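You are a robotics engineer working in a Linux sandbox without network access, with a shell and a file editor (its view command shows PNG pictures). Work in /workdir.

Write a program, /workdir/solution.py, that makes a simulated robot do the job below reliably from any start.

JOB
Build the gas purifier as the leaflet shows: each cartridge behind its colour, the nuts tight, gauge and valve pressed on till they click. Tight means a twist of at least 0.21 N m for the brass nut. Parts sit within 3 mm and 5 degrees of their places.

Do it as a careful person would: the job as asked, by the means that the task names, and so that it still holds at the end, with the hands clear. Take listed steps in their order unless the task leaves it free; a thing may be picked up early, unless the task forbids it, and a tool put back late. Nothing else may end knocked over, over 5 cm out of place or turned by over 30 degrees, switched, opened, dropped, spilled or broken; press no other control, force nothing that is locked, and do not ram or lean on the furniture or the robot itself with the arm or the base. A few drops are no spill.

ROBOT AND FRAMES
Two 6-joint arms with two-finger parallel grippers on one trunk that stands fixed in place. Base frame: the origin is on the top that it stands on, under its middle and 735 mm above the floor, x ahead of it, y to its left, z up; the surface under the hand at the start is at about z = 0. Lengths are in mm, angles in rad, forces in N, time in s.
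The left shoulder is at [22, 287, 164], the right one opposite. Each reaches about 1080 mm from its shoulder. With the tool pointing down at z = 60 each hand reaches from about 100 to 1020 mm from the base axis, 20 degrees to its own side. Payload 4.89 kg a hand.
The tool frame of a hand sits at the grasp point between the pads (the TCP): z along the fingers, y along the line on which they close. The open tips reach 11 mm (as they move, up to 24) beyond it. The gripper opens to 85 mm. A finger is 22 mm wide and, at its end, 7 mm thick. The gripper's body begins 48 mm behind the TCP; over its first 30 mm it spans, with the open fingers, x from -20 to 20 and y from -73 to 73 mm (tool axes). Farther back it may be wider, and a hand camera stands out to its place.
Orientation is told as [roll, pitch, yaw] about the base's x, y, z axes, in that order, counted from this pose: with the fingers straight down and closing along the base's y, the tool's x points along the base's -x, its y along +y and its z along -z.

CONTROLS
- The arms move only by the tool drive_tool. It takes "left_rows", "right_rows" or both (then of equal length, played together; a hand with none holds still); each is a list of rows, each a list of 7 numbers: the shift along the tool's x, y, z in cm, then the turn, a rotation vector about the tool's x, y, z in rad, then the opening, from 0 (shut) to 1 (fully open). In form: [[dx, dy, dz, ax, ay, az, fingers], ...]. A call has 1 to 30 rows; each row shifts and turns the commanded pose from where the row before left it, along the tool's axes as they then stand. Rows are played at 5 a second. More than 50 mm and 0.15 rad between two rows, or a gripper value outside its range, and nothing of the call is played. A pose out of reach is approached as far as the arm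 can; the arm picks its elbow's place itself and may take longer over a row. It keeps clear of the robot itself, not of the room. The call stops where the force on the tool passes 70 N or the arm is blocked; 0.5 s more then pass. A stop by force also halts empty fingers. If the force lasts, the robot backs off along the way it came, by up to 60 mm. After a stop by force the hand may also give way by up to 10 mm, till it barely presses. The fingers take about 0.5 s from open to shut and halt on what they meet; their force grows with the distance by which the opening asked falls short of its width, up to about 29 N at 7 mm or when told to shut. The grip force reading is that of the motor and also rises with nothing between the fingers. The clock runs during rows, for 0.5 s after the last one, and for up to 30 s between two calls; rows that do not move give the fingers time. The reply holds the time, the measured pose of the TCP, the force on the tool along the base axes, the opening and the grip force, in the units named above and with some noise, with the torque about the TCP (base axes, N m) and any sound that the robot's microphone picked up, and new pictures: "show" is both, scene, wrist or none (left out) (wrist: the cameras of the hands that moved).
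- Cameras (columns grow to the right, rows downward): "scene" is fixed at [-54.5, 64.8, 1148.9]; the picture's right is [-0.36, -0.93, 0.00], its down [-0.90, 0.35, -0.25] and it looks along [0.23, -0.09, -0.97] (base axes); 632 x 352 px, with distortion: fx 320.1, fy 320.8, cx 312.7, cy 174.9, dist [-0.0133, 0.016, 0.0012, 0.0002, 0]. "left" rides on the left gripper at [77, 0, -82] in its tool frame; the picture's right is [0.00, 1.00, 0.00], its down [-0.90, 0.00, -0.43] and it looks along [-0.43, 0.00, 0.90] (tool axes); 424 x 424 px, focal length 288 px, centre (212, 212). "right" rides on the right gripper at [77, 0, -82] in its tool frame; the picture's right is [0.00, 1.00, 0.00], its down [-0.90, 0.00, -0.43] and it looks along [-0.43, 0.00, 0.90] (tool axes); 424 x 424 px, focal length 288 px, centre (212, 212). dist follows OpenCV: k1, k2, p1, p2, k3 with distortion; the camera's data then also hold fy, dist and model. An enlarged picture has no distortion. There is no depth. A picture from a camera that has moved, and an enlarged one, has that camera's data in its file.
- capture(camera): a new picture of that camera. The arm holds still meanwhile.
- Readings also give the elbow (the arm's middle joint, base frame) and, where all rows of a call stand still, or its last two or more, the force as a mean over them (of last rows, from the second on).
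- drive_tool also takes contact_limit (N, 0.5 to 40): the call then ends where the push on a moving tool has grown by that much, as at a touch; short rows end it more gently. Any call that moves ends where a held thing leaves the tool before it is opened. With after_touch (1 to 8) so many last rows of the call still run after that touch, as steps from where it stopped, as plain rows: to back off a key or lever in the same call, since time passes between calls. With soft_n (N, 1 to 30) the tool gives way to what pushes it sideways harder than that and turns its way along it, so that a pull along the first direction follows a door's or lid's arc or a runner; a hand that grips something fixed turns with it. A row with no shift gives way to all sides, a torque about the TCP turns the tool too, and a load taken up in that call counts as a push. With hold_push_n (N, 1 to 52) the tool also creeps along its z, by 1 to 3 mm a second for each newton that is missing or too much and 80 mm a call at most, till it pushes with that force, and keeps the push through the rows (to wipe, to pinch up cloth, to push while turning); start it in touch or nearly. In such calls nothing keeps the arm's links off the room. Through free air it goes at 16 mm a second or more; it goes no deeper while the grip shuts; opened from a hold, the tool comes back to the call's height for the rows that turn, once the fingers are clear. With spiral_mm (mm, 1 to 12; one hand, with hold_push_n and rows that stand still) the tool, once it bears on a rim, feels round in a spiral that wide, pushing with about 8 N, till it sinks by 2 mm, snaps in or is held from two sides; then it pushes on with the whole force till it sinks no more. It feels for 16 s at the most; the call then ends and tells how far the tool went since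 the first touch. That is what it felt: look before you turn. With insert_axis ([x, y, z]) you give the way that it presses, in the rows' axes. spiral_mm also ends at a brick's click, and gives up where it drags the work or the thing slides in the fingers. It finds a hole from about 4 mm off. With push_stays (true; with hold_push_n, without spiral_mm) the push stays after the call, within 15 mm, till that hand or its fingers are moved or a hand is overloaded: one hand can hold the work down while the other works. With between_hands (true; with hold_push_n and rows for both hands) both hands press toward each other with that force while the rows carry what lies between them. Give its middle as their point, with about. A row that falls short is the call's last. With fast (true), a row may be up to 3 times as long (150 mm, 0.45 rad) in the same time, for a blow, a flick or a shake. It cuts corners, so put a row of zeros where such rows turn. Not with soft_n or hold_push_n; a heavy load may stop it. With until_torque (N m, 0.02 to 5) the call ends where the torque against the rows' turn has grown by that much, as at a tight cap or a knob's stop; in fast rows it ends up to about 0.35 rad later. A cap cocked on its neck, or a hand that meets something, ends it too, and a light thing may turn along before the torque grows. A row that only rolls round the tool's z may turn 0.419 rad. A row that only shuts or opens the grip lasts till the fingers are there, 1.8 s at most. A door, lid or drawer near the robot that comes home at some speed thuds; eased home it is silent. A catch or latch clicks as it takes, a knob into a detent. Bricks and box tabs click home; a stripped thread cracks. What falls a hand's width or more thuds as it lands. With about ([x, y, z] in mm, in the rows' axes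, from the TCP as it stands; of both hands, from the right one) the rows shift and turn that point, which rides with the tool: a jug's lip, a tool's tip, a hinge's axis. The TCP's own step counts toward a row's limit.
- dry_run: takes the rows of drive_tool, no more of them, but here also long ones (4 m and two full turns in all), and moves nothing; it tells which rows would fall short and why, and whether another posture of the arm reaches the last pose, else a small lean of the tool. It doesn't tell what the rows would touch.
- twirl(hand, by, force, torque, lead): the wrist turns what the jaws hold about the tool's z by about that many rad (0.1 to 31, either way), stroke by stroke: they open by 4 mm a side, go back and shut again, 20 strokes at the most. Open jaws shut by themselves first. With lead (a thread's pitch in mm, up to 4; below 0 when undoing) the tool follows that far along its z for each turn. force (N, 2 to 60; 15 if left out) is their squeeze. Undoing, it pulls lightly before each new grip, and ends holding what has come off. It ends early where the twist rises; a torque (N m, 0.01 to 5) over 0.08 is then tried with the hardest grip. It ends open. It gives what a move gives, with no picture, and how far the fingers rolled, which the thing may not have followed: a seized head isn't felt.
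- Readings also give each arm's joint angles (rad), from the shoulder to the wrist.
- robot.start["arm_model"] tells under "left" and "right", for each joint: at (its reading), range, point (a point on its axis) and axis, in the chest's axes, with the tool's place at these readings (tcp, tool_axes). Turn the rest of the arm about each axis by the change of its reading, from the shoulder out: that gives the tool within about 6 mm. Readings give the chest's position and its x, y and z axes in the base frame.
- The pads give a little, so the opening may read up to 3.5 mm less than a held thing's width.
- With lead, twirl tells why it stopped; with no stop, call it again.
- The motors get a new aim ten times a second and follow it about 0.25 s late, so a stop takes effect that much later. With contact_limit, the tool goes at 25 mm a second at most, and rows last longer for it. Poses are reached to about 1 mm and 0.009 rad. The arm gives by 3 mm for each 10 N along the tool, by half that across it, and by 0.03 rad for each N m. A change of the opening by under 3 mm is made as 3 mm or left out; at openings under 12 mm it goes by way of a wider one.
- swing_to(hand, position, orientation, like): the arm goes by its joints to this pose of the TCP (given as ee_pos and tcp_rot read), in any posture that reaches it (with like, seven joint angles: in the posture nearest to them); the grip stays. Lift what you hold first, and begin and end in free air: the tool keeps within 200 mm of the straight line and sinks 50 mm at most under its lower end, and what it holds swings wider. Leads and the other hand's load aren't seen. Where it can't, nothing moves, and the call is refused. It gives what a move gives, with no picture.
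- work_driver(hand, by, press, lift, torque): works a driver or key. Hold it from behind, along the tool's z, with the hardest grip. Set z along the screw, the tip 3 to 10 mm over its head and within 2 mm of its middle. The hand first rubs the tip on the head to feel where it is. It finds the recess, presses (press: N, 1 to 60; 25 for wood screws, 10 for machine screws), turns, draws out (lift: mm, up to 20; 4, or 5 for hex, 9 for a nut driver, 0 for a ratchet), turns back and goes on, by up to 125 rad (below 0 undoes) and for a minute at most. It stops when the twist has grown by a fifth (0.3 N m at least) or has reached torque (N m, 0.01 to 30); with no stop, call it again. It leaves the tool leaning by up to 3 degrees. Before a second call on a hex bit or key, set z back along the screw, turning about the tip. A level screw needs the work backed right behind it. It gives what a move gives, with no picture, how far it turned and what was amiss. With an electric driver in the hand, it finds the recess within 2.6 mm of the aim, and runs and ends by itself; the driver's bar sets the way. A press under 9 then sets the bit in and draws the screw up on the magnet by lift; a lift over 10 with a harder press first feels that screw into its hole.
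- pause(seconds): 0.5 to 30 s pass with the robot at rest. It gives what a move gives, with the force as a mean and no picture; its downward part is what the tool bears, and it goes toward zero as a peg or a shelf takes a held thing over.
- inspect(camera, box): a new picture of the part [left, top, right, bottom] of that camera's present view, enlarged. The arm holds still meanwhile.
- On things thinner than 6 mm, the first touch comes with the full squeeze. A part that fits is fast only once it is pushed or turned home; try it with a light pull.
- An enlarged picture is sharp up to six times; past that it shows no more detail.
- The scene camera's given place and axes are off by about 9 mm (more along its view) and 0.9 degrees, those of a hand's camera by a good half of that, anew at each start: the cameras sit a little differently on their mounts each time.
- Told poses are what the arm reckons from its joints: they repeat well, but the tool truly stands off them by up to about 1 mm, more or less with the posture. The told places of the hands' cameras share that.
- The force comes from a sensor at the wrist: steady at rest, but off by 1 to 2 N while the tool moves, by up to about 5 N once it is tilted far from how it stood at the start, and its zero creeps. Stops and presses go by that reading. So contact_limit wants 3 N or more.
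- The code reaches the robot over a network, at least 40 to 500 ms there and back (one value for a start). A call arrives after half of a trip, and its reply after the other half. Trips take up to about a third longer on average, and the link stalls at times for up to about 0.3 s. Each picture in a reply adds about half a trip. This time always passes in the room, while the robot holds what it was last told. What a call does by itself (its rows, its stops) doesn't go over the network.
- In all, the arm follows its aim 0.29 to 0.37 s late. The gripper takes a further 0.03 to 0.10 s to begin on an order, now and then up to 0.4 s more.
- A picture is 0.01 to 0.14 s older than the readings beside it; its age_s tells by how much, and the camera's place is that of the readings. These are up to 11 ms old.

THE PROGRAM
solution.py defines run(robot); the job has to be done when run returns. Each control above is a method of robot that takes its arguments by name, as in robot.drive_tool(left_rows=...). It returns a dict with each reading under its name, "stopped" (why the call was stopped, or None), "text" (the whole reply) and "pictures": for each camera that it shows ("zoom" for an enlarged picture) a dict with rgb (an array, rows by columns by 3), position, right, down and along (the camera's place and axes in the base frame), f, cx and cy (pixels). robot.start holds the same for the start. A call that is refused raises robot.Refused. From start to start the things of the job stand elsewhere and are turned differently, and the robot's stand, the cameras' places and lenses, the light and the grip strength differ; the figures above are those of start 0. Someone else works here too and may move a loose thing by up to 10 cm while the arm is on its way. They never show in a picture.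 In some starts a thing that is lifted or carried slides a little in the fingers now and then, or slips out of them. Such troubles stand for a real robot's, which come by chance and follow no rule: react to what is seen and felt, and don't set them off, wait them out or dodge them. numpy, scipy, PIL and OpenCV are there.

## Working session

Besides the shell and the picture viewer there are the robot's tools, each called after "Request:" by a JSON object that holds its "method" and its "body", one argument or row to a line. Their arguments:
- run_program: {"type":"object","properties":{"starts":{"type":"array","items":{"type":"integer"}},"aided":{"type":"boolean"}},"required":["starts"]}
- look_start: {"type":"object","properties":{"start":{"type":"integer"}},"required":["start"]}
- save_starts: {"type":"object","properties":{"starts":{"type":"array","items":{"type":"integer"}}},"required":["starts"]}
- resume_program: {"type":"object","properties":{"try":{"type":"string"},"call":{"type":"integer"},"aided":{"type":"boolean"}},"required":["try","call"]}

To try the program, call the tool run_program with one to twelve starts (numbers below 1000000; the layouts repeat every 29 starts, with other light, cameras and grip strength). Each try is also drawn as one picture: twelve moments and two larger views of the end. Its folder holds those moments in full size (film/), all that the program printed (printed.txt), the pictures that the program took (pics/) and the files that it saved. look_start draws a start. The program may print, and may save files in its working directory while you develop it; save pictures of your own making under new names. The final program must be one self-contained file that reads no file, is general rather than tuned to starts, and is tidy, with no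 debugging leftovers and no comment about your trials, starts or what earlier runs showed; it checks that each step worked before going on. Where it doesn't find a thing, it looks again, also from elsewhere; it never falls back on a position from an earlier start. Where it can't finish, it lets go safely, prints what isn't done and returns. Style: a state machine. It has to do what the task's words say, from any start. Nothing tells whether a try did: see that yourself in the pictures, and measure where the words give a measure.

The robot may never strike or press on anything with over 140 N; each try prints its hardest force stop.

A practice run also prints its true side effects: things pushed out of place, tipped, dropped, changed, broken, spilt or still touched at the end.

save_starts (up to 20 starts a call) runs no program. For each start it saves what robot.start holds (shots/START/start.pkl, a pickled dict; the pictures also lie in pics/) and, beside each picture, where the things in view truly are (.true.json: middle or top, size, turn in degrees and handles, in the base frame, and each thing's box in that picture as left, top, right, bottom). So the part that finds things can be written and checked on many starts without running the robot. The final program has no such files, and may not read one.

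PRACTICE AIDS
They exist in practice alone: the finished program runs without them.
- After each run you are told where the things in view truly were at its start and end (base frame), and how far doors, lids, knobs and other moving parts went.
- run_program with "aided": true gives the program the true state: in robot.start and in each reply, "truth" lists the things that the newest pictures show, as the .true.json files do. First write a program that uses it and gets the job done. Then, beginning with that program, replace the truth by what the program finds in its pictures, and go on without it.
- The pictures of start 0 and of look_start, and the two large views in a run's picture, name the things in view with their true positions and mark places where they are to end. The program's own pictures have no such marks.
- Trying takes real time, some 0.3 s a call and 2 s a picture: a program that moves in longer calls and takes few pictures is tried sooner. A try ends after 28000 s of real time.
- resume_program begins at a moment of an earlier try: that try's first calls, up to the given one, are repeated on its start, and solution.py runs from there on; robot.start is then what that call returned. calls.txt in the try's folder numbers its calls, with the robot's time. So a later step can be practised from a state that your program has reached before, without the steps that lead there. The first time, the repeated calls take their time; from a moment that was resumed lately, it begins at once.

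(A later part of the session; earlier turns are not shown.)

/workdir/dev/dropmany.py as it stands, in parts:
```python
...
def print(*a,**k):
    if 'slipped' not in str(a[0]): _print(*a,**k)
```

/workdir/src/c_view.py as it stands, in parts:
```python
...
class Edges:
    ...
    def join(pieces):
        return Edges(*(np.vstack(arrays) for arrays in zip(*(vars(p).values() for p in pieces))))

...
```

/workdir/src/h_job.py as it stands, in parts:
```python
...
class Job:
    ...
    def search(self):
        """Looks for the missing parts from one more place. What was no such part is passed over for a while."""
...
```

View /workdir/runs/037_start216/film.png

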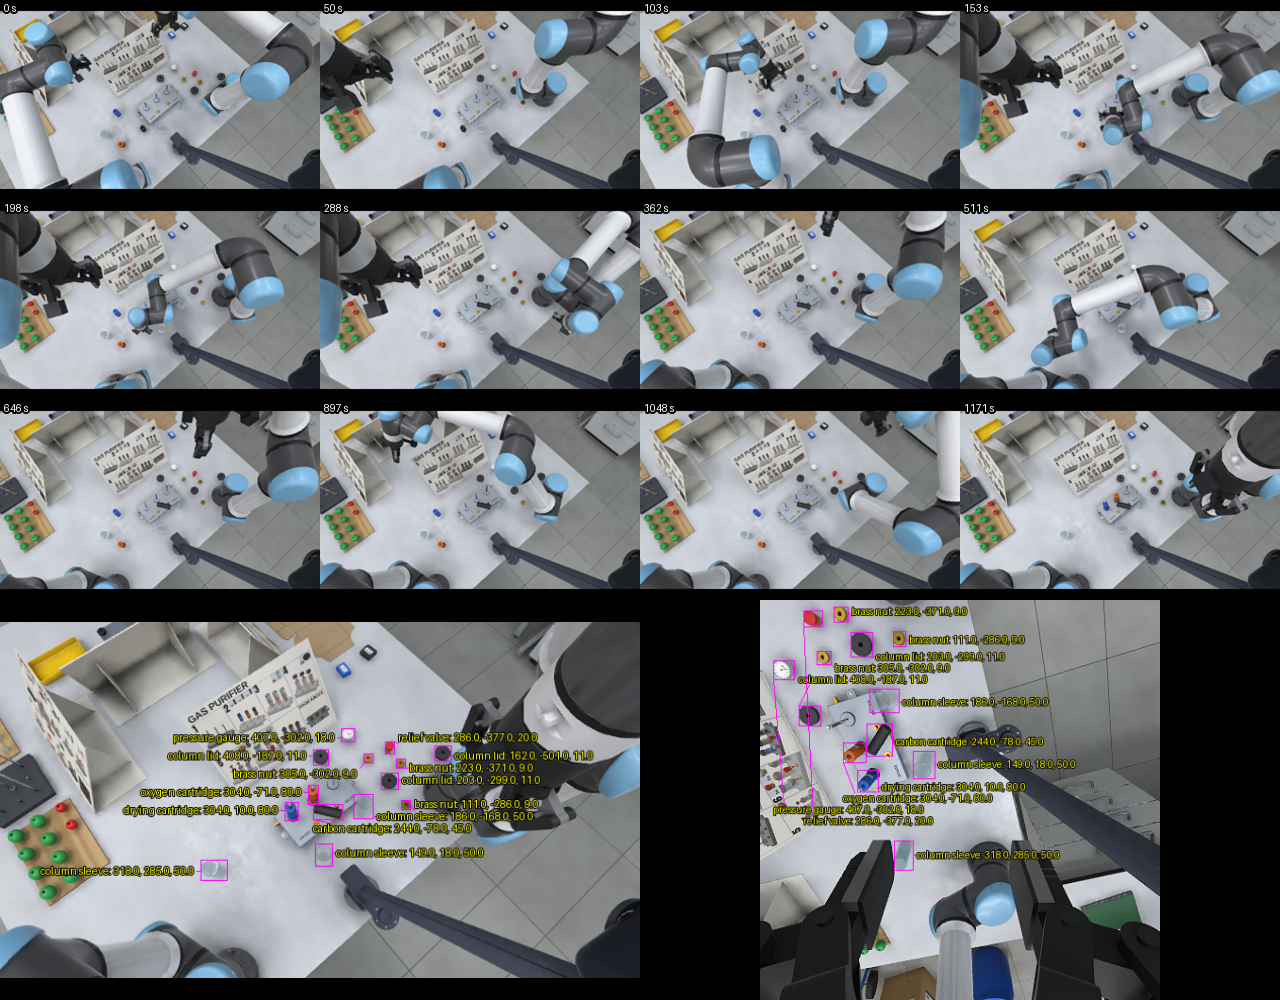

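```bash
cd /workdir && for s in 218 211; do echo == $s; awk '/DROP|slipped/{f=1} f' runs/037_start$s/log.txt | grep -v "measure_\|feel True\|   truth\|>SEARCH\|align>\|lower>\|release>\|verify>\|approach>GRASP\|twirl\|thread>\|tighten>\|recover>" | cut -c1-175 | sed 's/, /,/g' | grep -B3 -A3 "DROP\|TROUBLE" | head -120; done
```

```text
== 218
118 t266 carry TROUBLE the oxygen cartridge slipped out of the fingers
120 t269 s44 search>EXAMINE cpu0 target [278.0,198.0,25.0] guesses ['oxygen[251.3,281.8,15.0][0.707,0.707,0.0]'] missing ['oxygen cartridge']
122 t270 s45 examine>CHOOSE cpu1 found oxygen[250.7,281.9,15.0][0.694,0.72,0.0] err [-0.2,-0.9,0.0] tilt 90
126 t278 s47 choose>APPROACH cpu0 #4 drying[312.0,259.5,0.0] right park 0.41 pick z[0.0,0.0,-1.0] r40/37 -> (0.0,80.0)
--
180 t373 s58 choose>APPROACH cpu0 #6 oxygen[159.6,180.0,-0.0] right park 0.41 pick z[0.0,0.0,-1.0] r40/26 -> (0.0,0.0)
185 t380 s60 grasp>CARRY cpu0 oxygen[0.6,-0.0,76.7][-0.005,-0.0,-1.0] open 29.7
     196 drive_tool 396.8 stopped in row 8 (right hand): the held thing left the tool; the commanded pose is now the measured one ['heard: thud']
195 t394 carry TROUBLE the oxygen cartridge slipped out of the fingers
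197 t398 s61 search>EXAMINE cpu0 target [280.0,14.0,25.0] guesses ['oxygen[255.8,116.8,15.0][0.707,0.707,0.0]'] missing ['oxygen cartridge']
199 t400 s62 examine>CHOOSE cpu2 found oxygen[260.1,112.5,15.0][0.588,0.809,0.0] err [0.8,0.5,0.0] tilt 90
203 t409 s64 choose>APPROACH cpu6 #8 sleeve[324.2,119.3,0.0] right park 0.41 pick z[0.0,0.0,-1.0] r34/40 -> sleeve[320.0,280.0,0.0]
--
219 t442 s68 set_down>CHOOSE cpu0 
223 t452 s68 choose>APPROACH cpu2 #9 oxygen[260.1,112.5,15.0][0.588,0.809,0.0] right park 0.41 pick z[0.23,0.31,-0.92] r13/14 -> oxygen[340.0,160.0,0.0]
228 t460 s70 grasp>CARRY cpu0 oxygen[-62.7,-0.0,44.7][0.921,0.0,-0.39] open 29.7
   DROP cartridge 17 [298.1,146.1,167.2]
237 t474 carry TROUBLE the oxygen cartridge slipped out of the fingers
241 t483 s71 search>EXAMINE cpu0 target [298.0,146.0,25.0] guesses ['oxygen[198.0,158.0,15.0][1.0,0.0,0.0]'] missing ['oxygen cartridge']
243 t486 s72 examine>CHOOSE cpu1 found oxygen[193.1,157.0,15.0][0.998,0.068,0.0] err [0.0,0.9,0.0] tilt 90
247 t494 s74 choose>APPROACH cpu1 #11 oxygen[193.1,157.0,15.0][0.998,0.068,0.0] right park 0.41 pick z[-0.52,-0.04,-0.85] r21/30 -> oxygen[360.0,160.0,0.0]
--
287 t575 s84 choose>APPROACH cpu0 #13 sleeve[319.8,279.5,-0.0] right park 0.41 pick z[0.0,0.0,-1.0] r40/31 -> (0.0,80.0)
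292 t581 s86 grasp>CARRY cpu0 sleeve[0.1,0.0,90.3][-0.002,-0.0,-1.0] open 46.9
     300 drive_tool 595.4  ['heard: thud']
   DROP sleeve 1 [331.7,158.9,259.9]
299 t594 carry TROUBLE the sleeve slipped out of the fingers
302 t598 s87 search>EXAMINE cpu0 target [332.0,159.0,25.0] guesses ['sleeve[319.2,276.0,0.0]'] missing ['sleeve']
304 t600 s88 examine>CHOOSE cpu3 found sleeve[319.0,279.2,0.0] err [-0.0,0.2,0.0] tilt 0
308 t606 s90 choose>APPROACH cpu0 #15 sleeve[319.0,279.2,0.0] right park 0.41 pick z[0.0,0.0,-1.0] r40/31 -> (0.0,80.0)
--
344 t671 s99 carry>ALIGN cpu1 sleeve[0.2,0.0,90.3][0.002,0.0,-1.0] open 46.9
357 t697 s102 choose>APPROACH cpu0 #17 sleeve[77.2,50.0,0.0] right park 0.41 pick z[0.0,0.0,-1.0] r18/33 -> (0.0,-80.0)
363 t709 s104 grasp>CARRY cpu0 sleeve[0.5,-0.0,90.0][-0.007,-0.0,-1.0] open 46.9
370 t722 carry TROUBLE the sleeve has shifted in the fingers
374 t734 s106 carry>SET_DOWN cpu1 sleeve[0.5,-0.0,90.0][-0.007,-0.0,-1.0] open 46.9
376 t738 s107 set_down>CHOOSE cpu0 
380 t748 s107 choose>APPROACH cpu0 #18 sleeve[119.6,80.4,-0.0] right park 0.41 pick z[0.0,0.0,-1.0] r40/40 -> (0.0,-80.0)
--
402 t788 s113 choose>APPROACH cpu0 #19 lid[332.9,-373.8,0.0] right park 0.41 pick z[0.0,0.0,-1.0] r26/26 -> (0.0,80.0)
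407 t794 s115 grasp>CARRY cpu0 lid[-0.2,-0.0,26.4][0.002,-0.0,-1.0] open 50.2
     417 drive_tool 810.4  ['heard: thud']
   DROP lid 6 [349.1,-70.8,230.8]
416 t808 carry TROUBLE the lid slipped out of the fingers
419 t814 s116 search>EXAMINE cpu0 target [349.0,-71.0,25.0] guesses ['lid[375.6,-179.8,0.0]'] missing ['lid']
421 t816 s117 examine>CHOOSE cpu5 found lid[374.1,-177.9,0.0] err [0.1,0.1,-0.5] tilt 0
425 t822 s119 choose>APPROACH cpu3 #21 lid[374.1,-177.9,0.0] right park 0.41 pick z[-0.48,0.0,-0.88] r13/28 -> (0.0,80.0)
--
648 t1671 s163 choose>APPROACH cpu0 #29 gauge[285.0,-268.0,0.0] right park 0.41 pick z[0.0,0.0,-1.0] r24/17 -> (-64.0,40.0)
653 t1676 s165 grasp>CARRY cpu0 gauge[-0.4,0.0,38.6][0.0,0.0,-1.0] open 39.6
     663 drive_tool 1695.3  ['heard: thud']
   DROP gauge 3 [291.7,-187.5,244.2]
662 t1693 carry TROUBLE the gauge slipped out of the fingers
665 t1698 s166 search>EXAMINE cpu1 target [292.0,-188.0,25.0] guesses ['gauge[220.0,-321.8,20.0][0.0,1.0,0.0]'] missing ['gauge']
667 t1700 s167 examine>CHOOSE cpu8 found gauge[220.8,-309.8,36.0][0.0,0.0,-1.0] err [-0.2,0.2,0.0] tilt 180
671 t1708 s169 choose>APPROACH cpu0 #31 valve[458.3,-348.0,0.0] right park 0.41 pick z[0.0,0.0,-1.0] r34/20 -> (-64.0,-40.0)
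     685 drive_tool 1736.8 stopped in row 3 (right hand): the held thing left the tool; the commanded pose is now the measured one []
676 t1722 grasp TROUBLE the relief valve slipped out of the fingers
687 t1739 s172 search>EXAMINE cpu0 target [459.0,-349.0,25.0] guesses ['valve[470.4,-356.5,11.5][0.919,-0.381,0.1]'] missing ['relief valve']
689 t1741 s173 examine>CHOOSE cpu2 found valve[470.6,-354.0,11.5][0.868,-0.486,0.1] err [-0.0,0.2,-0.5] tilt 84
693 t1750 s175 choose>APPROACH cpu1 #33 gauge[220.8,-309.8,36.0][0.0,0.0,-1.0] right park 0.41 pick z[-0.74,0.43,-0.52] r27/40 -> gauge[349.0,-304.4,20.0][-0.5,-0.866
--
724 t1812 s183 set_down>CHOOSE cpu0 
728 t1821 s183 choose>APPROACH cpu1 #35 gauge[325.0,-311.1,20.0][0.866,-0.5,0.0] right park 0.41 pick z[-0.74,0.43,-0.52] r13/40 -> gauge[340.0,-320.0,0.0]
     744 drive_tool 1846.3 stopped in row 4 (right hand): the held thing left the tool; the commanded pose is now the measured one []
733 t1829 grasp TROUBLE the gauge slipped out of the fingers
746 t1849 s186 search>EXAMINE cpu0 target [359.0,-331.0,25.0] guesses ['gauge[345.8,-268.3,11.4][0.649,-0.649,0.399]'] missing ['gauge']
748 t1852 s187 examine>CHOOSE cpu6 found gauge[344.2,-269.7,20.0][0.67,-0.743,0.0] err [0.3,-0.0,0.0] tilt 92
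752 t1859 s189 choose>APPROACH cpu1 #37 gauge[344.2,-269.7,20.0][0.67,-0.743,0.0] right park 0.41 pick z[-0.57,0.63,-0.52] r24/40 -> gauge[340.0,-320.0,0.0]
--
765 t1891 s193 set_down>CHOOSE cpu0 
769 t1901 s193 choose>APPROACH cpu0 #38 gauge[339.6,-320.1,-0.0] right park 0.41 pick z[0.0,0.0,-1.0] r40/17 -> (-64.0,40.0)
     783 drive_tool 1923.7 stopped in row 3 (right hand): the held thing left the tool; the commanded pose is now the measured one []
774 t1907 grasp TROUBLE the gauge slipped out of the fingers
785 t1926 s196 search>EXAMINE cpu0 target [338.0,-321.0,25.0] guesses ['gauge[339.5,-322.5,0.0]'] missing ['gauge']
787 t1928 s197 examine>CHOOSE cpu8 found gauge[341.7,-323.1,0.0] err [1.7,-1.1,0.0] tilt 0
791 t1934 s199 choose>APPROACH cpu0 #40 gauge[341.7,-323.1,0.0] right park 0.41 pick z[0.0,0.0,-1.0] r40/17 -> (-64.0,40.0)
--
825 t1995 s205 choose>APPROACH cpu1 #41 valve[470.6,-354.0,11.5][0.868,-0.486,0.1] right park 0.41 pick z[-0.34,0.19,-0.92] r23/11 -> valve[480.0,-400.0,0.0]
830 t2006 s207 grasp>CARRY cpu0 valve[-27.7,0.0,34.2][0.878,0.0,-0.479] open 27.7
     841 drive_tool 2027.8  ['heard: thud']
   DROP valve 30 [468.2,-401.1,155.6]
839 t2020 carry TROUBLE the relief valve slipped out of the fingers
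844 t2032 s208 search>EXAMINE cpu0 target [468.0,-401.0,25.0] guesses ['valve[500.0,-389.4,11.5][-0.381,0.919,0.1]'] missing ['relief valve']
846 t2035 s209 examine>CHOOSE cpu3 found valve[495.8,-389.7,11.5][-0.202,0.974,0.1] err [0.8,-0.3,-0.5] tilt 84
850 t2044 s211 choose>APPROACH cpu1 #43 valve[495.8,-389.7,11.5][-0.202,0.974,0.1] right park 0.41 pick z[0.0,0.0,-1.0] r27/40 -> valve[440.1,-420.0,11.5][0.995,-0.0,
855 t2053 s213 grasp>CARRY cpu0 valve[32.3,-0.0,25.2][-0.995,0.0,-0.097] open 27.7
     865 drive_tool 2068.3 stopped in row 3 (right hand): the held thing left the tool; the commanded pose is now the measured one ['heard: thud']
864 t2067 carry TROUBLE the relief valve slipped out of the fingers
867 t2071 s214 search>EXAMINE cpu0 target [487.0,-366.0,25.0] guesses ['valve[499.2,-400.0,11.5][0.0,0.995,0.1]'] missing ['relief valve']
869 t2072 s215 examine>CHOOSE cpu2 found valve[501.9,-400.6,11.5][-0.135,0.986,0.1] err [1.2,0.1,-0.5] tilt 84
873 t2079 s217 choose>APPROACH cpu1 #45 valve[501.9,-400.6,11.5][-0.135,0.986,0.1] right park 0.41 pick z[0.0,0.0,-1.0] r32/40 -> valve[460.1,-420.0,11.5][0.995,-0.0,
--
893 t2118 s221 choose>APPROACH cpu1 #46 valve[460.3,-420.0,11.5][0.995,-0.0,0.1] right park 0.41 pick z[-0.39,0.0,-0.92] r28/18 -> valve[420.0,-420.0,0.0]
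899 t2131 s223 grasp>CARRY cpu0 valve[-28.3,-0.0,34.0][0.88,0.0,-0.474] open 27.7
     907 drive_tool 2149.5 stopped in row 30 (right hand): the held thing left the tool; the commanded pose is now the measured one ['heard: thud,thud']
906 t2143 carry TROUBLE the relief valve slipped out of the fingers
909 t2152 s224 search>EXAMINE cpu0 target [434.0,-415.0,25.0] guesses ['valve[356.8,-469.7,11.5][-0.995,0.0,0.1]'] missing ['relief valve']
911 t2154 s225 examine>CHOOSE cpu3 found valve[357.7,-473.1,11.5][-0.986,0.137,0.1] err [0.0,-0.4,-0.5] tilt 84
915 t2165 s227 choose>APPROACH cpu2 #48 valve[357.7,-473.1,11.5][-0.986,0.137,0.1] right park 0.41 pick z[0.0,0.0,-1.0] r40/40 -> valve[350.0,-462.8,11.5][0.498,-0.86
== 211
   DROP cartridge 5 [304.1,-40.3,256.1]
133 t257 carry TROUBLE the drying cartridge slipped out of the fingers
142 t271 s52 search>EXAMINE cpu0 target [304.0,-40.0,25.0] guesses ['drying[237.0,23.5,0.0]'] missing ['drying cartridge']
144 t276 s53 examine>CHOOSE cpu2 found drying[237.4,23.1,0.0] err [0.4,-0.9,0.0] tilt 0
148 t282 s55 choose>APPROACH cpu0 #5 drying[237.4,23.1,0.0] right park 0.45 pick z[0.0,0.0,-1.0] r25/26 -> (0.0,80.0)
--
202 t366 s67 choose>APPROACH cpu0 #7 sleeve[267.8,350.2,0.0] right park 0.45 pick z[0.0,0.0,-1.0] r33/33 -> (0.0,0.0)
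207 t372 s69 grasp>CARRY cpu0 sleeve[-0.2,-0.0,90.2][0.0,0.0,-1.0] open 46.4
     219 drive_tool 389.4  ['heard: thud']
   DROP sleeve 4 [350.9,157.9,291.0]
218 t387 carry TROUBLE the sleeve slipped out of the fingers
221 t392 s70 search>EXAMINE cpu0 target [351.0,158.0,25.0] guesses ['sleeve[314.2,249.4,23.5][-0.924,0.383,0.0]'] missing ['sleeve']
223 t394 s71 examine>CHOOSE cpu5 found sleeve[211.0,286.4,23.5][0.964,-0.267,0.0] err [-0.8,0.0,-0.5] tilt 90
229 t408 s74 choose>APPROACH cpu0 #9 sleeve[342.3,68.7,0.0] right park 0.45 pick z[0.0,0.0,-1.0] r31/34 -> (0.0,0.0)
234 t416 s76 grasp>CARRY cpu0 sleeve[-0.4,0.0,89.7][0.003,-0.0,-1.0] open 46.8
243 t430 carry TROUBLE the sleeve has shifted in the fingers
246 t437 s78 carry>SET_DOWN cpu1 sleeve[0.4,0.0,105.6][-0.007,0.0,-1.0] open 46.8
248 t442 s79 set_down>CHOOSE cpu0 
252 t452 s79 choose>APPROACH cpu0 #10 sleeve[343.4,69.8,-0.0] right park 0.45 pick z[0.0,0.0,-1.0] r33/33 -> (0.0,0.0)
--
572 t1394 s145 choose>APPROACH cpu0 #22 valve[372.0,-430.3,0.0] right park 0.45 pick z[0.0,0.0,-1.0] r40/20 -> (-64.0,-40.0)
577 t1401 s147 grasp>CARRY cpu0 valve[-0.3,0.0,46.3][0.002,0.0,-1.0] open 28.1
     585 drive_tool 1413.5  ['heard: thud']
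   DROP valve 4 [331.5,-261.0,236.0]
584 t1411 carry TROUBLE the relief valve slipped out of the fingers
587 t1416 s148 search>CHOOSE cpu0 target [332.0,-261.0,25.0] guesses [] missing ['relief valve']
589 t1418 s149 search>CHOOSE cpu0 target [332.0,-261.0,25.0] guesses [] missing ['relief valve']
591 t1422 s150 search>CHOOSE cpu1 target [192.0,-192.0,25.0] guesses [] missing ['relief valve']
--
619 t1480 s158 choose>APPROACH cpu0 #28 valve[340.3,-500.4,-0.0] right park 0.45 pick z[0.0,0.0,-1.0] r40/20 -> (-64.0,-40.0)
624 t1486 s160 grasp>CARRY cpu0 valve[0.1,-0.0,46.3][0.002,-0.0,-1.0] open 27.6
     632 drive_tool 1497.6 stopped in row 5 (right hand): the held thing left the tool; the commanded pose is now the measured one ['heard: thud']
631 t1496 carry TROUBLE the relief valve slipped out of the fingers
634 t1500 s161 search>EXAMINE cpu0 target [352.0,-461.0,25.0] guesses ['valve[385.0,-484.8,40.0][-0.0,-0.0,-1.0]'] missing ['relief valve']
636 t1502 s162 examine>CHOOSE cpu4 found valve[384.1,-483.3,40.0][0.0,0.0,-1.0] err [0.1,0.7,0.0] tilt 180
640 t1507 s164 choose>APPROACH cpu1 #30 valve[384.1,-483.3,40.0][0.0,0.0,-1.0] right park 0.45 pick z[0.6,0.6,-0.52] r26/40 -> valve[380.0,-460.0,14.0][-0.0,-1.0,0.0
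--
677 t1580 s172 set_down>CHOOSE cpu0 
681 t1590 s172 choose>APPROACH cpu0 #32 valve[379.3,-480.1,-0.0] right park 0.45 pick z[0.0,0.0,-1.0] r40/20 -> (-64.0,-40.0)
     692 drive_tool 1604.8 stopped in row 3 (right hand): the held thing left the tool; the commanded pose is now the measured one []
686 t1596 grasp TROUBLE the relief valve slipped out of the fingers
694 t1607 s175 search>EXAMINE cpu0 target [380.0,-480.0,25.0] guesses ['valve[383.8,-456.7,11.5][0.381,0.919,0.1]'] missing ['relief valve']
696 t1609 s176 examine>CHOOSE cpu2 found valve[386.7,-456.9,11.5][0.26,0.96,0.1] err [-0.1,-0.6,-0.5] tilt 84
700 t1616 s178 choose>APPROACH cpu1 #34 valve[386.7,-456.9,11.5][0.26,0.96,0.1] right park 0.45 pick z[-0.21,-0.77,-0.61] r28/40 -> valve[400.0,-440.0,0.0]
```

```bash
cd /workdir && cat > dev/slips.py <<'E'
import glob,re
tot=0;rows=[];ng=0
for d in sorted(glob.glob('runs/0*')):
    try: L=open(d+'/log.txt').read().split('\n')
    except OSError: continue
    g=sum('grasp>CARRY' in l or 'grasp TROUBLE the' in l and 'slipped' in l for l in L)
    if g<2: continue
    tot+=1;ng+=g;ev=[]
    for i,l in enumerate(L):
        if 'TROUBLE' in l and 'slipped' in l and 'DROP' not in L[i-1]:
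            row=re.search(r'row (\d+)',L[i-1]);tg=next((re.search(r'target (\[.*?\])',x)[1] for x in L[i:i+12] if 'target' in x),'?')
            fd=next((re.search(r'found (\S+ \S+ \S+?\])',x)[1] for x in L[i:i+60] if ' found ' in x),'?')
            ev.append(f"{l.split()[2]}:{row and row[1]} {tg[:-7]}]->{fd}".replace(', ',','))
    sl=sum('has shifted' in l for l in L)
    if ev or sl: print(d[5:],g,'shift',sl,' | '.join(ev))
print(tot,ng)
E
python3 dev/slips.py; for s in 213 212 214; do echo == $s; tail -75 runs/037_start$s/log.txt | grep -v "measure_\|feel True\|   truth\|>SEARCH" | cut -c1-150 | sed 's/, /,/g' | tail -14; done
```

```text
023_start8 18 shift 0 grasp:3 [319.0,-340.0]->?
024_start23 6 shift 0 carry:12 [422.0,108.0]->?
028_start11 16 shift 1 grasp:4 [441.0,321.0]->?
028_start22 20 shift 0 carry:1 [190.0,163.0]->?
030_start18 28 shift 2 carry:4 [340.0,-308.0]->? | carry:6 [409.0,-182.0]->?
031_start1 14 shift 0 thread:None [304.0,-50.0]->?
031_start20 13 shift 2 
031_start21 10 shift 0 carry:4 [353.0,181.0]->?
031_start27 27 shift 0 carry:4 [162.0,45.0]->? | set_down:2 [122.0,133.0]->? | grasp:3 [205.0,-320.0]->?
031_start9 9 shift 0 carry:None [305.0,-40.0]->?
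034_start204 3 shift 0 grasp:4 [353.0,242.0]->?
037_start204 17 shift 0 grasp:3 [178.0,-255.0]->nut[166.4,-259.7,0.0]
037_start211 27 shift 1 carry:5 [352.0,-461.0]->valve[384.1,-483.3,40.0] | grasp:3 [380.0,-480.0]->valve[386.7,-456.9,11.5]
037_start215 15 shift 0 carry:None [110.0,-127.0]->?
037_start218 38 shift 1 carry:5 [278.0,198.0]->oxygen[250.7,281.9,15.0] | carry:8 [280.0,14.0]->oxygen[260.1,112.5,15.0] | grasp:3 [459.0,-349.0]->valve[470.6,-354.0,11.5] | grasp:4 [359.0,-331.0]->gauge[344.2,-269.7,20.0] | grasp:3 [338.0,-321.0]->gauge[341.7,-323.1,0.0] | carry:3 [487.0,-366.0]->valve[501.9,-400.6,11.5] | carry:30 [434.0,-415.0]->valve[357.7,-473.1,11.5]
73 1217
== 213
282 t522 s91 search>CHOOSE cpu1 target [480.0,224.0,25.0] guesses [] missing ['sleeve']
284 t527 s92 search>EXAMINE cpu0 target [288.0,320.0,25.0] guesses ['sleeve[152.6,330.6,23.5][0.707,0.707,0.0]'] missing ['sleeve']
286 t530 s93 examine>CHOOSE cpu2 found sleeve[150.2,328.7,23.5][0.717,0.697,0.0] err [-0.9,1.5,-0.5] tilt 90
291 t540 s95 choose>APPROACH cpu0 #25 sleeve[97.5,102.0,0.0] right park 0.24 pick z[0.0,0.0,-1.0] r39/33 -> (0.0,0.0)
291 t540 s95 approach>GRASP cpu2 sleeve[98.0,100.6,0.0]
296 t550 s97 grasp>CARRY cpu0 sleeve[-0.2,0.0,89.9][0.0,-0.0,-1.0] open 46.4
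305 t562 s98 carry>ALIGN cpu0 sleeve[-0.4,0.0,90.0][0.002,0.0,-1.0] open 46.4
307 t565 s99 align>LOWER cpu0 
309 t567 s99 lower>RELEASE cpu0 sleeve[304.1,-68.5,30.3] F[-0.3,-0.2,1.1]
312 t576 s100 release>VERIFY cpu0 
314 t580 s100 verify>CHOOSE cpu0 
316 t580 s101 choose>WITHDRAW cpu20 
316 t580 s101 withdraw>DONE cpu0 
rss 296 cpu 111
== 212
328 t677 s112 search>CHOOSE cpu2 target [224.0,736.0,25.0] guesses [] missing ['sleeve']
331 t689 s113 choose>APPROACH cpu0 #39 sleeve[398.7,27.5,0.0] right park -1.53 pick z[0.0,0.0,-1.0] r28/33 -> (0.0,0.0)
331 t689 s113 approach>GRASP cpu2 sleeve[399.8,25.9,0.0]
337 t702 s115 grasp>CARRY cpu0 sleeve[-0.3,-0.0,90.2][0.0,0.0,-1.0] open 46.9
343 t713 s116 carry>ALIGN cpu1 sleeve[-0.5,0.0,90.3][0.002,0.0,-1.0] open 46.9
345 t715 s117 align>LOWER cpu0 
347 t718 s117 lower>RELEASE cpu0 sleeve[304.3,-120.0,30.1] F[-1.4,-0.3,0.4]
350 t727 s118 release>VERIFY cpu0 
352 t731 s118 verify>CHOOSE cpu0 
354 t732 s119 search>CHOOSE cpu1 target [224.0,32.0,25.0] guesses [] missing ['sleeve']
356 t734 s120 search>CHOOSE cpu1 target [384.0,128.0,25.0] guesses [] missing ['sleeve']
358 t738 s121 choose>WITHDRAW cpu0 
358 t738 s121 withdraw>DONE cpu0 
rss 291 cpu 131
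== 214
321 t784 s104 search>CHOOSE cpu1 target [640.0,224.0,25.0] guesses [] missing ['sleeve']
324 t799 s105 search>CHOOSE cpu1 target [128.0,352.0,25.0] guesses [] missing ['sleeve']
326 t805 s106 search>CHOOSE cpu2 target [256.0,384.0,25.0] guesses [] missing ['sleeve']
329 t818 s107 search>CHOOSE cpu2 target [736.0,-224.0,25.0] guesses [] missing ['sleeve']
332 t831 s108 search>CHOOSE cpu2 target [480.0,-192.0,25.0] guesses [] missing ['sleeve']
334 t838 s109 search>CHOOSE cpu2 target [512.0,448.0,25.0] guesses [] missing ['sleeve']
336 t847 s110 search>CHOOSE cpu3 target [64.0,-512.0,25.0] guesses [] missing ['sleeve']
341 t871 s111 search>CHOOSE cpu2 target [608.0,-512.0,25.0] guesses [] missing ['sleeve']
344 t883 s112 search>CHOOSE cpu2 target [0.0,512.0,25.0] guesses [] missing ['sleeve']
347 t894 s113 search>CHOOSE cpu2 target [704.0,160.0,25.0] guesses [] missing ['sleeve']
349 t904 s114 search>CHOOSE cpu2 target [960.0,64.0,25.0] guesses [] missing ['sleeve']
352 t917 s115 choose>WITHDRAW cpu0 
352 t917 s115 withdraw>DONE cpu0 
rss 289 cpu 125
```

```bash
cd /workdir && cat dev/t_relay.py dev/why.py dev/b_drop.py; cat src/a_kin.py | sed -n 1,195p
```

```text
"""python dev/t_relay.py RUN STATE x y : plans on until the part near (x,y) can be fitted"""
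exec(open('dev/rl.py').read())
def chain(c,part,seat,sh=[],most=5,quiet=False):
    out=[]
    for n in range(most):
        t=time.time()
        for th in (0,1):
            P=Planner(c,sh,th);keep=c.loose
            pairs=[(part,seat)];p=best_of(P.fits(part,seat))
            if p is None or p.pick.room<AMPLE_ROOM:
                m=P.relay(part,seat)
                if m and (p is None or m.room>p.room+4): p=m
            p=p or best_of(P.clearings(pairs))
            if th==0 or (p and (plan is None or p.room>plan.room)): plan=p
            if plan and plan.room>=FAIR_ROOM: break
        if plan is None: return out+[f'NONE {time.time()-t:.0f}s'],False
        if plan.seat: return out+[f'fit r{plan.room:.0f} {time.time()-t:.0f}s'],True
        new=plan.outcome.settled();c.loose=[q for q in c.loose if q is not plan.part]+[new]
        out.append(f"{'' if plan.part is part else 'CLEAR '}{plan.arm.name[0]} r{plan.room:.0f} {new.middle[:2].round().tolist()} z{new.axis[2]:.1f} {time.time()-t:.0f}s")
        if plan.part is part: part=new
        setq(c,plan.arm.name,plan.place.far_joints(plan.arm));setq(c,OTHER[plan.arm.name],plan.parking)
    return out+['LOOP'],False
if sys.argv[0].endswith('t_relay.py'):
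    R=rec(sys.argv[1]);c=cell_at(R,int(sys.argv[2]))
    part=min(c.loose,key=lambda p:flat_distance(p.foot,[float(sys.argv[3]),float(sys.argv[4])]))
    seat=next(s for st in c.steps for s in st if s.kind is part.kind);print(part.kind.name,chain(c,part,seat))
def why(arm,q,riding,ignore=(),other_joints=None):
    c=arm.cell;g=arm.hull(q,riding);o=c.arms[OTHER[arm.name]];pa=o.hull(o.joints if other_joints is None else other_joints,o.riding_balls())
    out=[]
    for t in MAST+[BENCH,Balls(np.vstack(list(pa.values())))]+c.obstacles(ignore):
        for n,b in g.items():
            if n!='post': d=t.distance(b[:,:3])-b[:,3];out.append((round(float(d.min())),n,int(d.argmin()),t.kind.name if isinstance(t,Part) else type(t).__name__))
    for a in('wrist','hand','fore'):
        for b in('post','shoulder','upper'):
            if a=='fore' and b!='post': continue
            d=np.linalg.norm(g[a][:,None,:3]-g[b][None,:10,:3],axis=-1)-g[a][:,None,3]-g[b][None,:10,3];out.append((round(float(d.min())),a,int(d.min(1).argmin()),'own '+b))
    return sorted(out)[:3]
"""offline benchmark of planning after a drop: python dev/b_drop.py seed count"""
exec(open('dev/t_relay.py').read())
runs=[d[5:] for d in sorted(glob.glob('runs/02[68]_*')+glob.glob('runs/03[01]_*')) if os.path.exists(d+'/rec.pkl') and not d.endswith('start23')]
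def case(seed):
    g=np.random.default_rng(seed);ks=[]
    while not ks:
        run=runs[g.integers(len(runs))];R=rec(run)
        ks=[k for k,s in enumerate(R['states']) if s['steps'] and len(s['loose'])+len(s['fitted'])==14 and s['loose']]
    k=ks[g.integers(len(ks))];c=cell_at(R,k)
    seats=next(filter(None,([s for s in st if not s.done] for st in c.steps)));seat=seats[g.integers(len(seats))]
    part=next(p for p in c.loose if p.kind is seat.kind);c.loose.remove(part)
    things=c.obstacles()[:-1]+MAST[:1]+[Post(a.kinematics.foot,78.,100.) for a in c.arms.values()]
    def gap(p): 
        pts=np.vstack([p.corners(),p.corners()[:16]/2+p.corners()[16:]/2,p.middle]);return min(t.distance(pts).min() for t in things)
    while True:
        u=g.random()**2;pl=part.middle*(1-u)+u*c.manifold.point([*seat.spot,0])+g.normal(0,35,3)
        groups=rests_of(part.kind);axes=groups[1][0] if part.kind.ends_alike and g.random()<.85 else groups[g.integers(len(groups))][0]
        ax=yawed(g.uniform(0,6.3))@axes[0];p=Part.resting(part.kind,pl,ax)
        if gap(p)>0.5: break
    if p.lying and abs(ax[2])<.01:
        way=np.cross(ax,UP)*g.choice([-1,1])
        for _ in range(int(g.exponential(60)/2)):
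            q=Part(p.kind,p.foot+2*way,ax)
            if gap(q)<0.5: break
            p=q
    c.loose.append(p);c.widen_work_area([p.middle]);return run,k,c,p,seat,gap(p)
if sys.argv[0].endswith('b_drop.py'):
  for seed in (range(int(sys.argv[1]),int(sys.argv[1])+int(sys.argv[2])) if len(sys.argv)==3 else map(int,sys.argv[2:])):
    run,k,c,p,seat,gp=case(seed);out,ok=chain(c,p,seat)
    print(seed,'OK ' if ok else 'BAD',run,k,p.kind.name.split()[-1],p.middle[:2].round().tolist(),p.axis.round(1).tolist(),f'gap{gp:.0f}',out,flush=True)
"""Builds the gas purifier: cartridges, sleeves, lids, nuts, then gauge and valve."""
from contextlib import contextmanager
from dataclasses import dataclass
from enum import Enum, auto
from itertools import islice, permutations, product
from operator import itemgetter

import cv2
import numpy as np
from scipy import ndimage
from scipy.spatial import ConvexHull
from scipy.spatial.transform import Rotation

# Lengths are in mm, angles in rad and forces in N, in the base frame unless told otherwise.

HANDS = ("left", "right")
OTHER = {"left": "right", "right": "left"}
UP = np.array([0.0, 0.0, 1.0])


class Trouble(Exception):
    """A step did not work out."""


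# ---------------------------------------------------------------- geometry

DOWN = np.diag([-1.0, 1.0, -1.0])


def unit(v):
    v = np.asarray(v, float)
    return v / np.maximum(np.linalg.norm(v, axis=-1, keepdims=True), 1e-12)


def turn(rotvec):
    return Rotation.from_rotvec(rotvec).as_matrix()


def rotvec_of(matrix):
    return Rotation.from_matrix(matrix).as_rotvec()


def turn_between(start, end):
    """The least turn that takes one direction to another."""
    pivot = np.cross(start, end)
    return turn(unit(pivot) * np.arctan2(np.linalg.norm(pivot), start @ end))


def yawed(yaw):
    c, s = np.cos(yaw), np.sin(yaw)
    return np.array([[c, -s, 0.0], [s, c, 0.0], [0.0, 0.0, 1.0]])


def tool_axes(yaw, lean=0.0):
    """Axes of a tool that points down, its tips leant toward its heading by `lean`."""
    return yawed(yaw) @ turn([0.0, -lean, 0.0]) @ DOWN


def heading(yaw):
    return np.array([np.cos(yaw), np.sin(yaw), 0.0])


def wrap(angle):
    return (angle + np.pi) % (2 * np.pi) - np.pi


def at_height(point, z):
    return np.array([point[0], point[1], z], float)


def flat_distance(a, b):
    return float(np.hypot(a[0] - b[0], a[1] - b[1]))


def dot(a, b):
    return np.sum(a * b, axis=-1)


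def across(axis):
    """Two unit vectors at right angles to `axis` and to each other."""
    first = unit(np.cross(axis, [1.0, 0.0, 0.0] if abs(axis[0]) < 0.8 else [0.0, 1.0, 0.0]))
    return first, np.cross(axis, first)


# ---------------------------------------------------------------- the arms

UPPER_ARM, FOREARM, WRIST_STEP, TOOL_LENGTH = 425.0, 392.0, 100.0, 242.0
SHOULDER_SIDE, FOREARM_SIDE, WRIST_SIDE = 138.0, 7.0, 134.0
ARM_JOINTS = [0, 1, 3, 4, 5, 6]
FULL_OPENING = 85.0
CAMERA_PLACE = np.array([77.0, 0.0, -82.0])
CAMERA_AXES = np.array([[0.0, 1.0, 0.0], [-0.9026, 0.0, -0.4305], [-0.4305, 0.0, 0.9026]]).T


def tip_reach(opening):
    """How far the finger tips stand beyond the TCP at this opening."""
    return float(np.sqrt(57.15 ** 2 - (opening / 2 - 5) ** 2) - 32.1)


def balls_along(a, b, radius, count):
    share = np.linspace(0, 1, count)[:, None]
    centres = a[..., None, :] * (1 - share) + b[..., None, :] * share
    return np.concatenate([centres, np.full(centres.shape[:-1] + (1,), float(radius))], -1)


BULKY_BALLS, HAND_BALLS = 12, 40


def hand_balls(opening):
    """Gripper and camera as balls [x, y, z, radius] in the tool frame, the bulky ones first."""
    half, tip = opening / 2, tip_reach(opening)
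    balls = [(0, 0, -100, 42), (0, 0, -128, 42), (84, 0, -97, 26), (55, 0, -112, 13)]
    for side in (-1, 1):
        balls += [(0, side * 20, -70, 23), (0, side * (half + 14), tip - 52, 15),
                  (0, side * (half / 2 + 33), tip / 2 - 60, 17), (0, side * (half / 5 + 48), -80, 17)]
    for side, x in product((-1, 1), (-6, 6)):
        balls += [(x, side * (half + 3.5), tip - 5 - 8 * k, 5) for k in range(4)]
        balls += [(x, side * (half + 7), tip - 20 - 10 * k, 7) for k in range(3)]
    return np.array(balls, float)


class Kinematics:
    """One arm in its elbow-up, wrist-down posture; joints come as arrays [..., 6]."""

    def __init__(self, model, chest):
        self.foot = np.array(model["point"][0]) + [0.0, 0.0, chest[2]]
        self.side = float(np.sign(model["axis"][0][2]))
        self.limits = np.array(model["range"])[ARM_JOINTS]

    def chain(self, q):
        s = self.side
        a, zero = s * q[..., 0], np.zeros(q.shape[:-1])
        out = np.stack([np.cos(a), np.sin(a), zero], -1)
        left = np.stack([-np.sin(a), np.cos(a), zero], -1)

        def leaning(angle):
            return np.sin(angle)[..., None] * out + np.cos(angle)[..., None] * UP

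        pitch = q[..., 1] + q[..., 2] - q[..., 3]
        elbow = self.foot + UPPER_ARM * leaning(q[..., 1])
        wrist = elbow + FOREARM * leaning(q[..., 1] + q[..., 2])
        step = leaning(pitch + np.pi / 2)
        z = -np.sin(q[..., 4:5]) * leaning(pitch) + np.cos(q[..., 4:5]) * s * left
        x = -np.cos(q[..., 5:6]) * step - np.sin(q[..., 5:6]) * s * np.cross(z, step)
        centre = wrist + s * WRIST_SIDE * left + WRIST_STEP * step
        return s * left, elbow, wrist, step, centre, np.stack([x, np.cross(z, x), z], -1)

    def forward(self, q):
        centre, axes = self.chain(np.asarray(q, float))[-2:]
        return centre + TOOL_LENGTH * axes[..., 2], axes

    def inverse(self, position, axes):
        """Joints for these poses; NaN where they are out of reach."""
        s, z = self.side, axes[..., 2]
        centre = position - TOOL_LENGTH * z - self.foot
        with np.errstate(invalid="ignore"):
            radius = np.hypot(centre[..., 0], centre[..., 1])
            a = wrap(np.arctan2(centre[..., 1], centre[..., 0]) - np.arcsin(s * WRIST_SIDE / radius))
            out = np.stack([np.cos(a), np.sin(a), 0 * a], -1)
            left = np.stack([-np.sin(a), np.cos(a), 0 * a], -1)
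            step = unit(np.cross(z, left))
            pitch = np.arctan2(-step[..., 2], dot(step, out))
            wrist = centre - WRIST_STEP * step
            reach, rise = dot(wrist, out), wrist[..., 2]
            bend = np.arccos((reach ** 2 + rise ** 2 - UPPER_ARM ** 2 - FOREARM ** 2)
                             / (2 * UPPER_ARM * FOREARM))
            lift = np.arctan2(reach, rise) - np.arctan2(FOREARM * np.sin(bend),
                                                        UPPER_ARM + FOREARM * np.cos(bend))
            sway = np.arccos(np.clip(s * dot(z, left), -1, 1))
            roll = np.arctan2(-s * dot(axes[..., 0], np.cross(z, step)), -dot(axes[..., 0], step))
            q = np.stack(np.broadcast_arrays(s * a, lift, bend, lift + bend - pitch, sway, roll), -1)
            fine = ((q > self.limits[:, 0] + 0.04) & (q < self.limits[:, 1] - 0.04)).all(-1)
            fine &= (bend > 0.3) & (np.abs(sway - np.pi / 2) < 1.2)
        return np.where(fine[..., None], q, np.nan)

    def balls(self, q, hand):
        """The arm as groups of balls, from the shoulder out; `hand` rides on the tool."""
        inward, elbow, wrist, step, centre, axes = self.chain(np.asarray(q, float))
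        foot, z = np.broadcast_to(self.foot, elbow.shape), axes[..., 2]
        wrist_inner = wrist + WRIST_SIDE * inward
        riding = np.einsum("...ij,nj->...ni", axes, hand[:, :3]) + (centre + TOOL_LENGTH * z)[..., None, :]
        groups = {
            "post": [balls_along(foot - [0, 0, 130], foot + [0, 0, 15], 64, 5),
                     balls_along(foot - [0, 0, 175], foot, 80, 1)],
            "shoulder": [balls_along(foot + 50 * inward, foot + SHOULDER_SIDE * inward, 61, 5),
                         balls_along(foot + 162 * inward - 25 * UP, foot, 37, 1)],
            "upper": [balls_along(foot + SHOULDER_SIDE * inward, elbow + SHOULDER_SIDE * inward, 52, 10),
                      balls_along(elbow + 15 * inward, elbow + 155 * inward, 62, 4)],
            "fore": [balls_along(elbow + FOREARM_SIDE * inward, wrist + FOREARM_SIDE * inward, 43, 11)],
            "wrist": [balls_along(wrist - 15 * inward, wrist_inner, 42, 5),
                      balls_along(wrist_inner - 20 * step, centre, 42, 4),
                      balls_along(centre - 20 * z, centre + 85 * z, 42, 4)],
            "hand": [np.concatenate([riding, np.broadcast_to(hand[:, 3:], riding.shape[:-1] + (1,))], -1)],
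        }
        return {name: np.concatenate(balls, -2) for name, balls in groups.items()}
```

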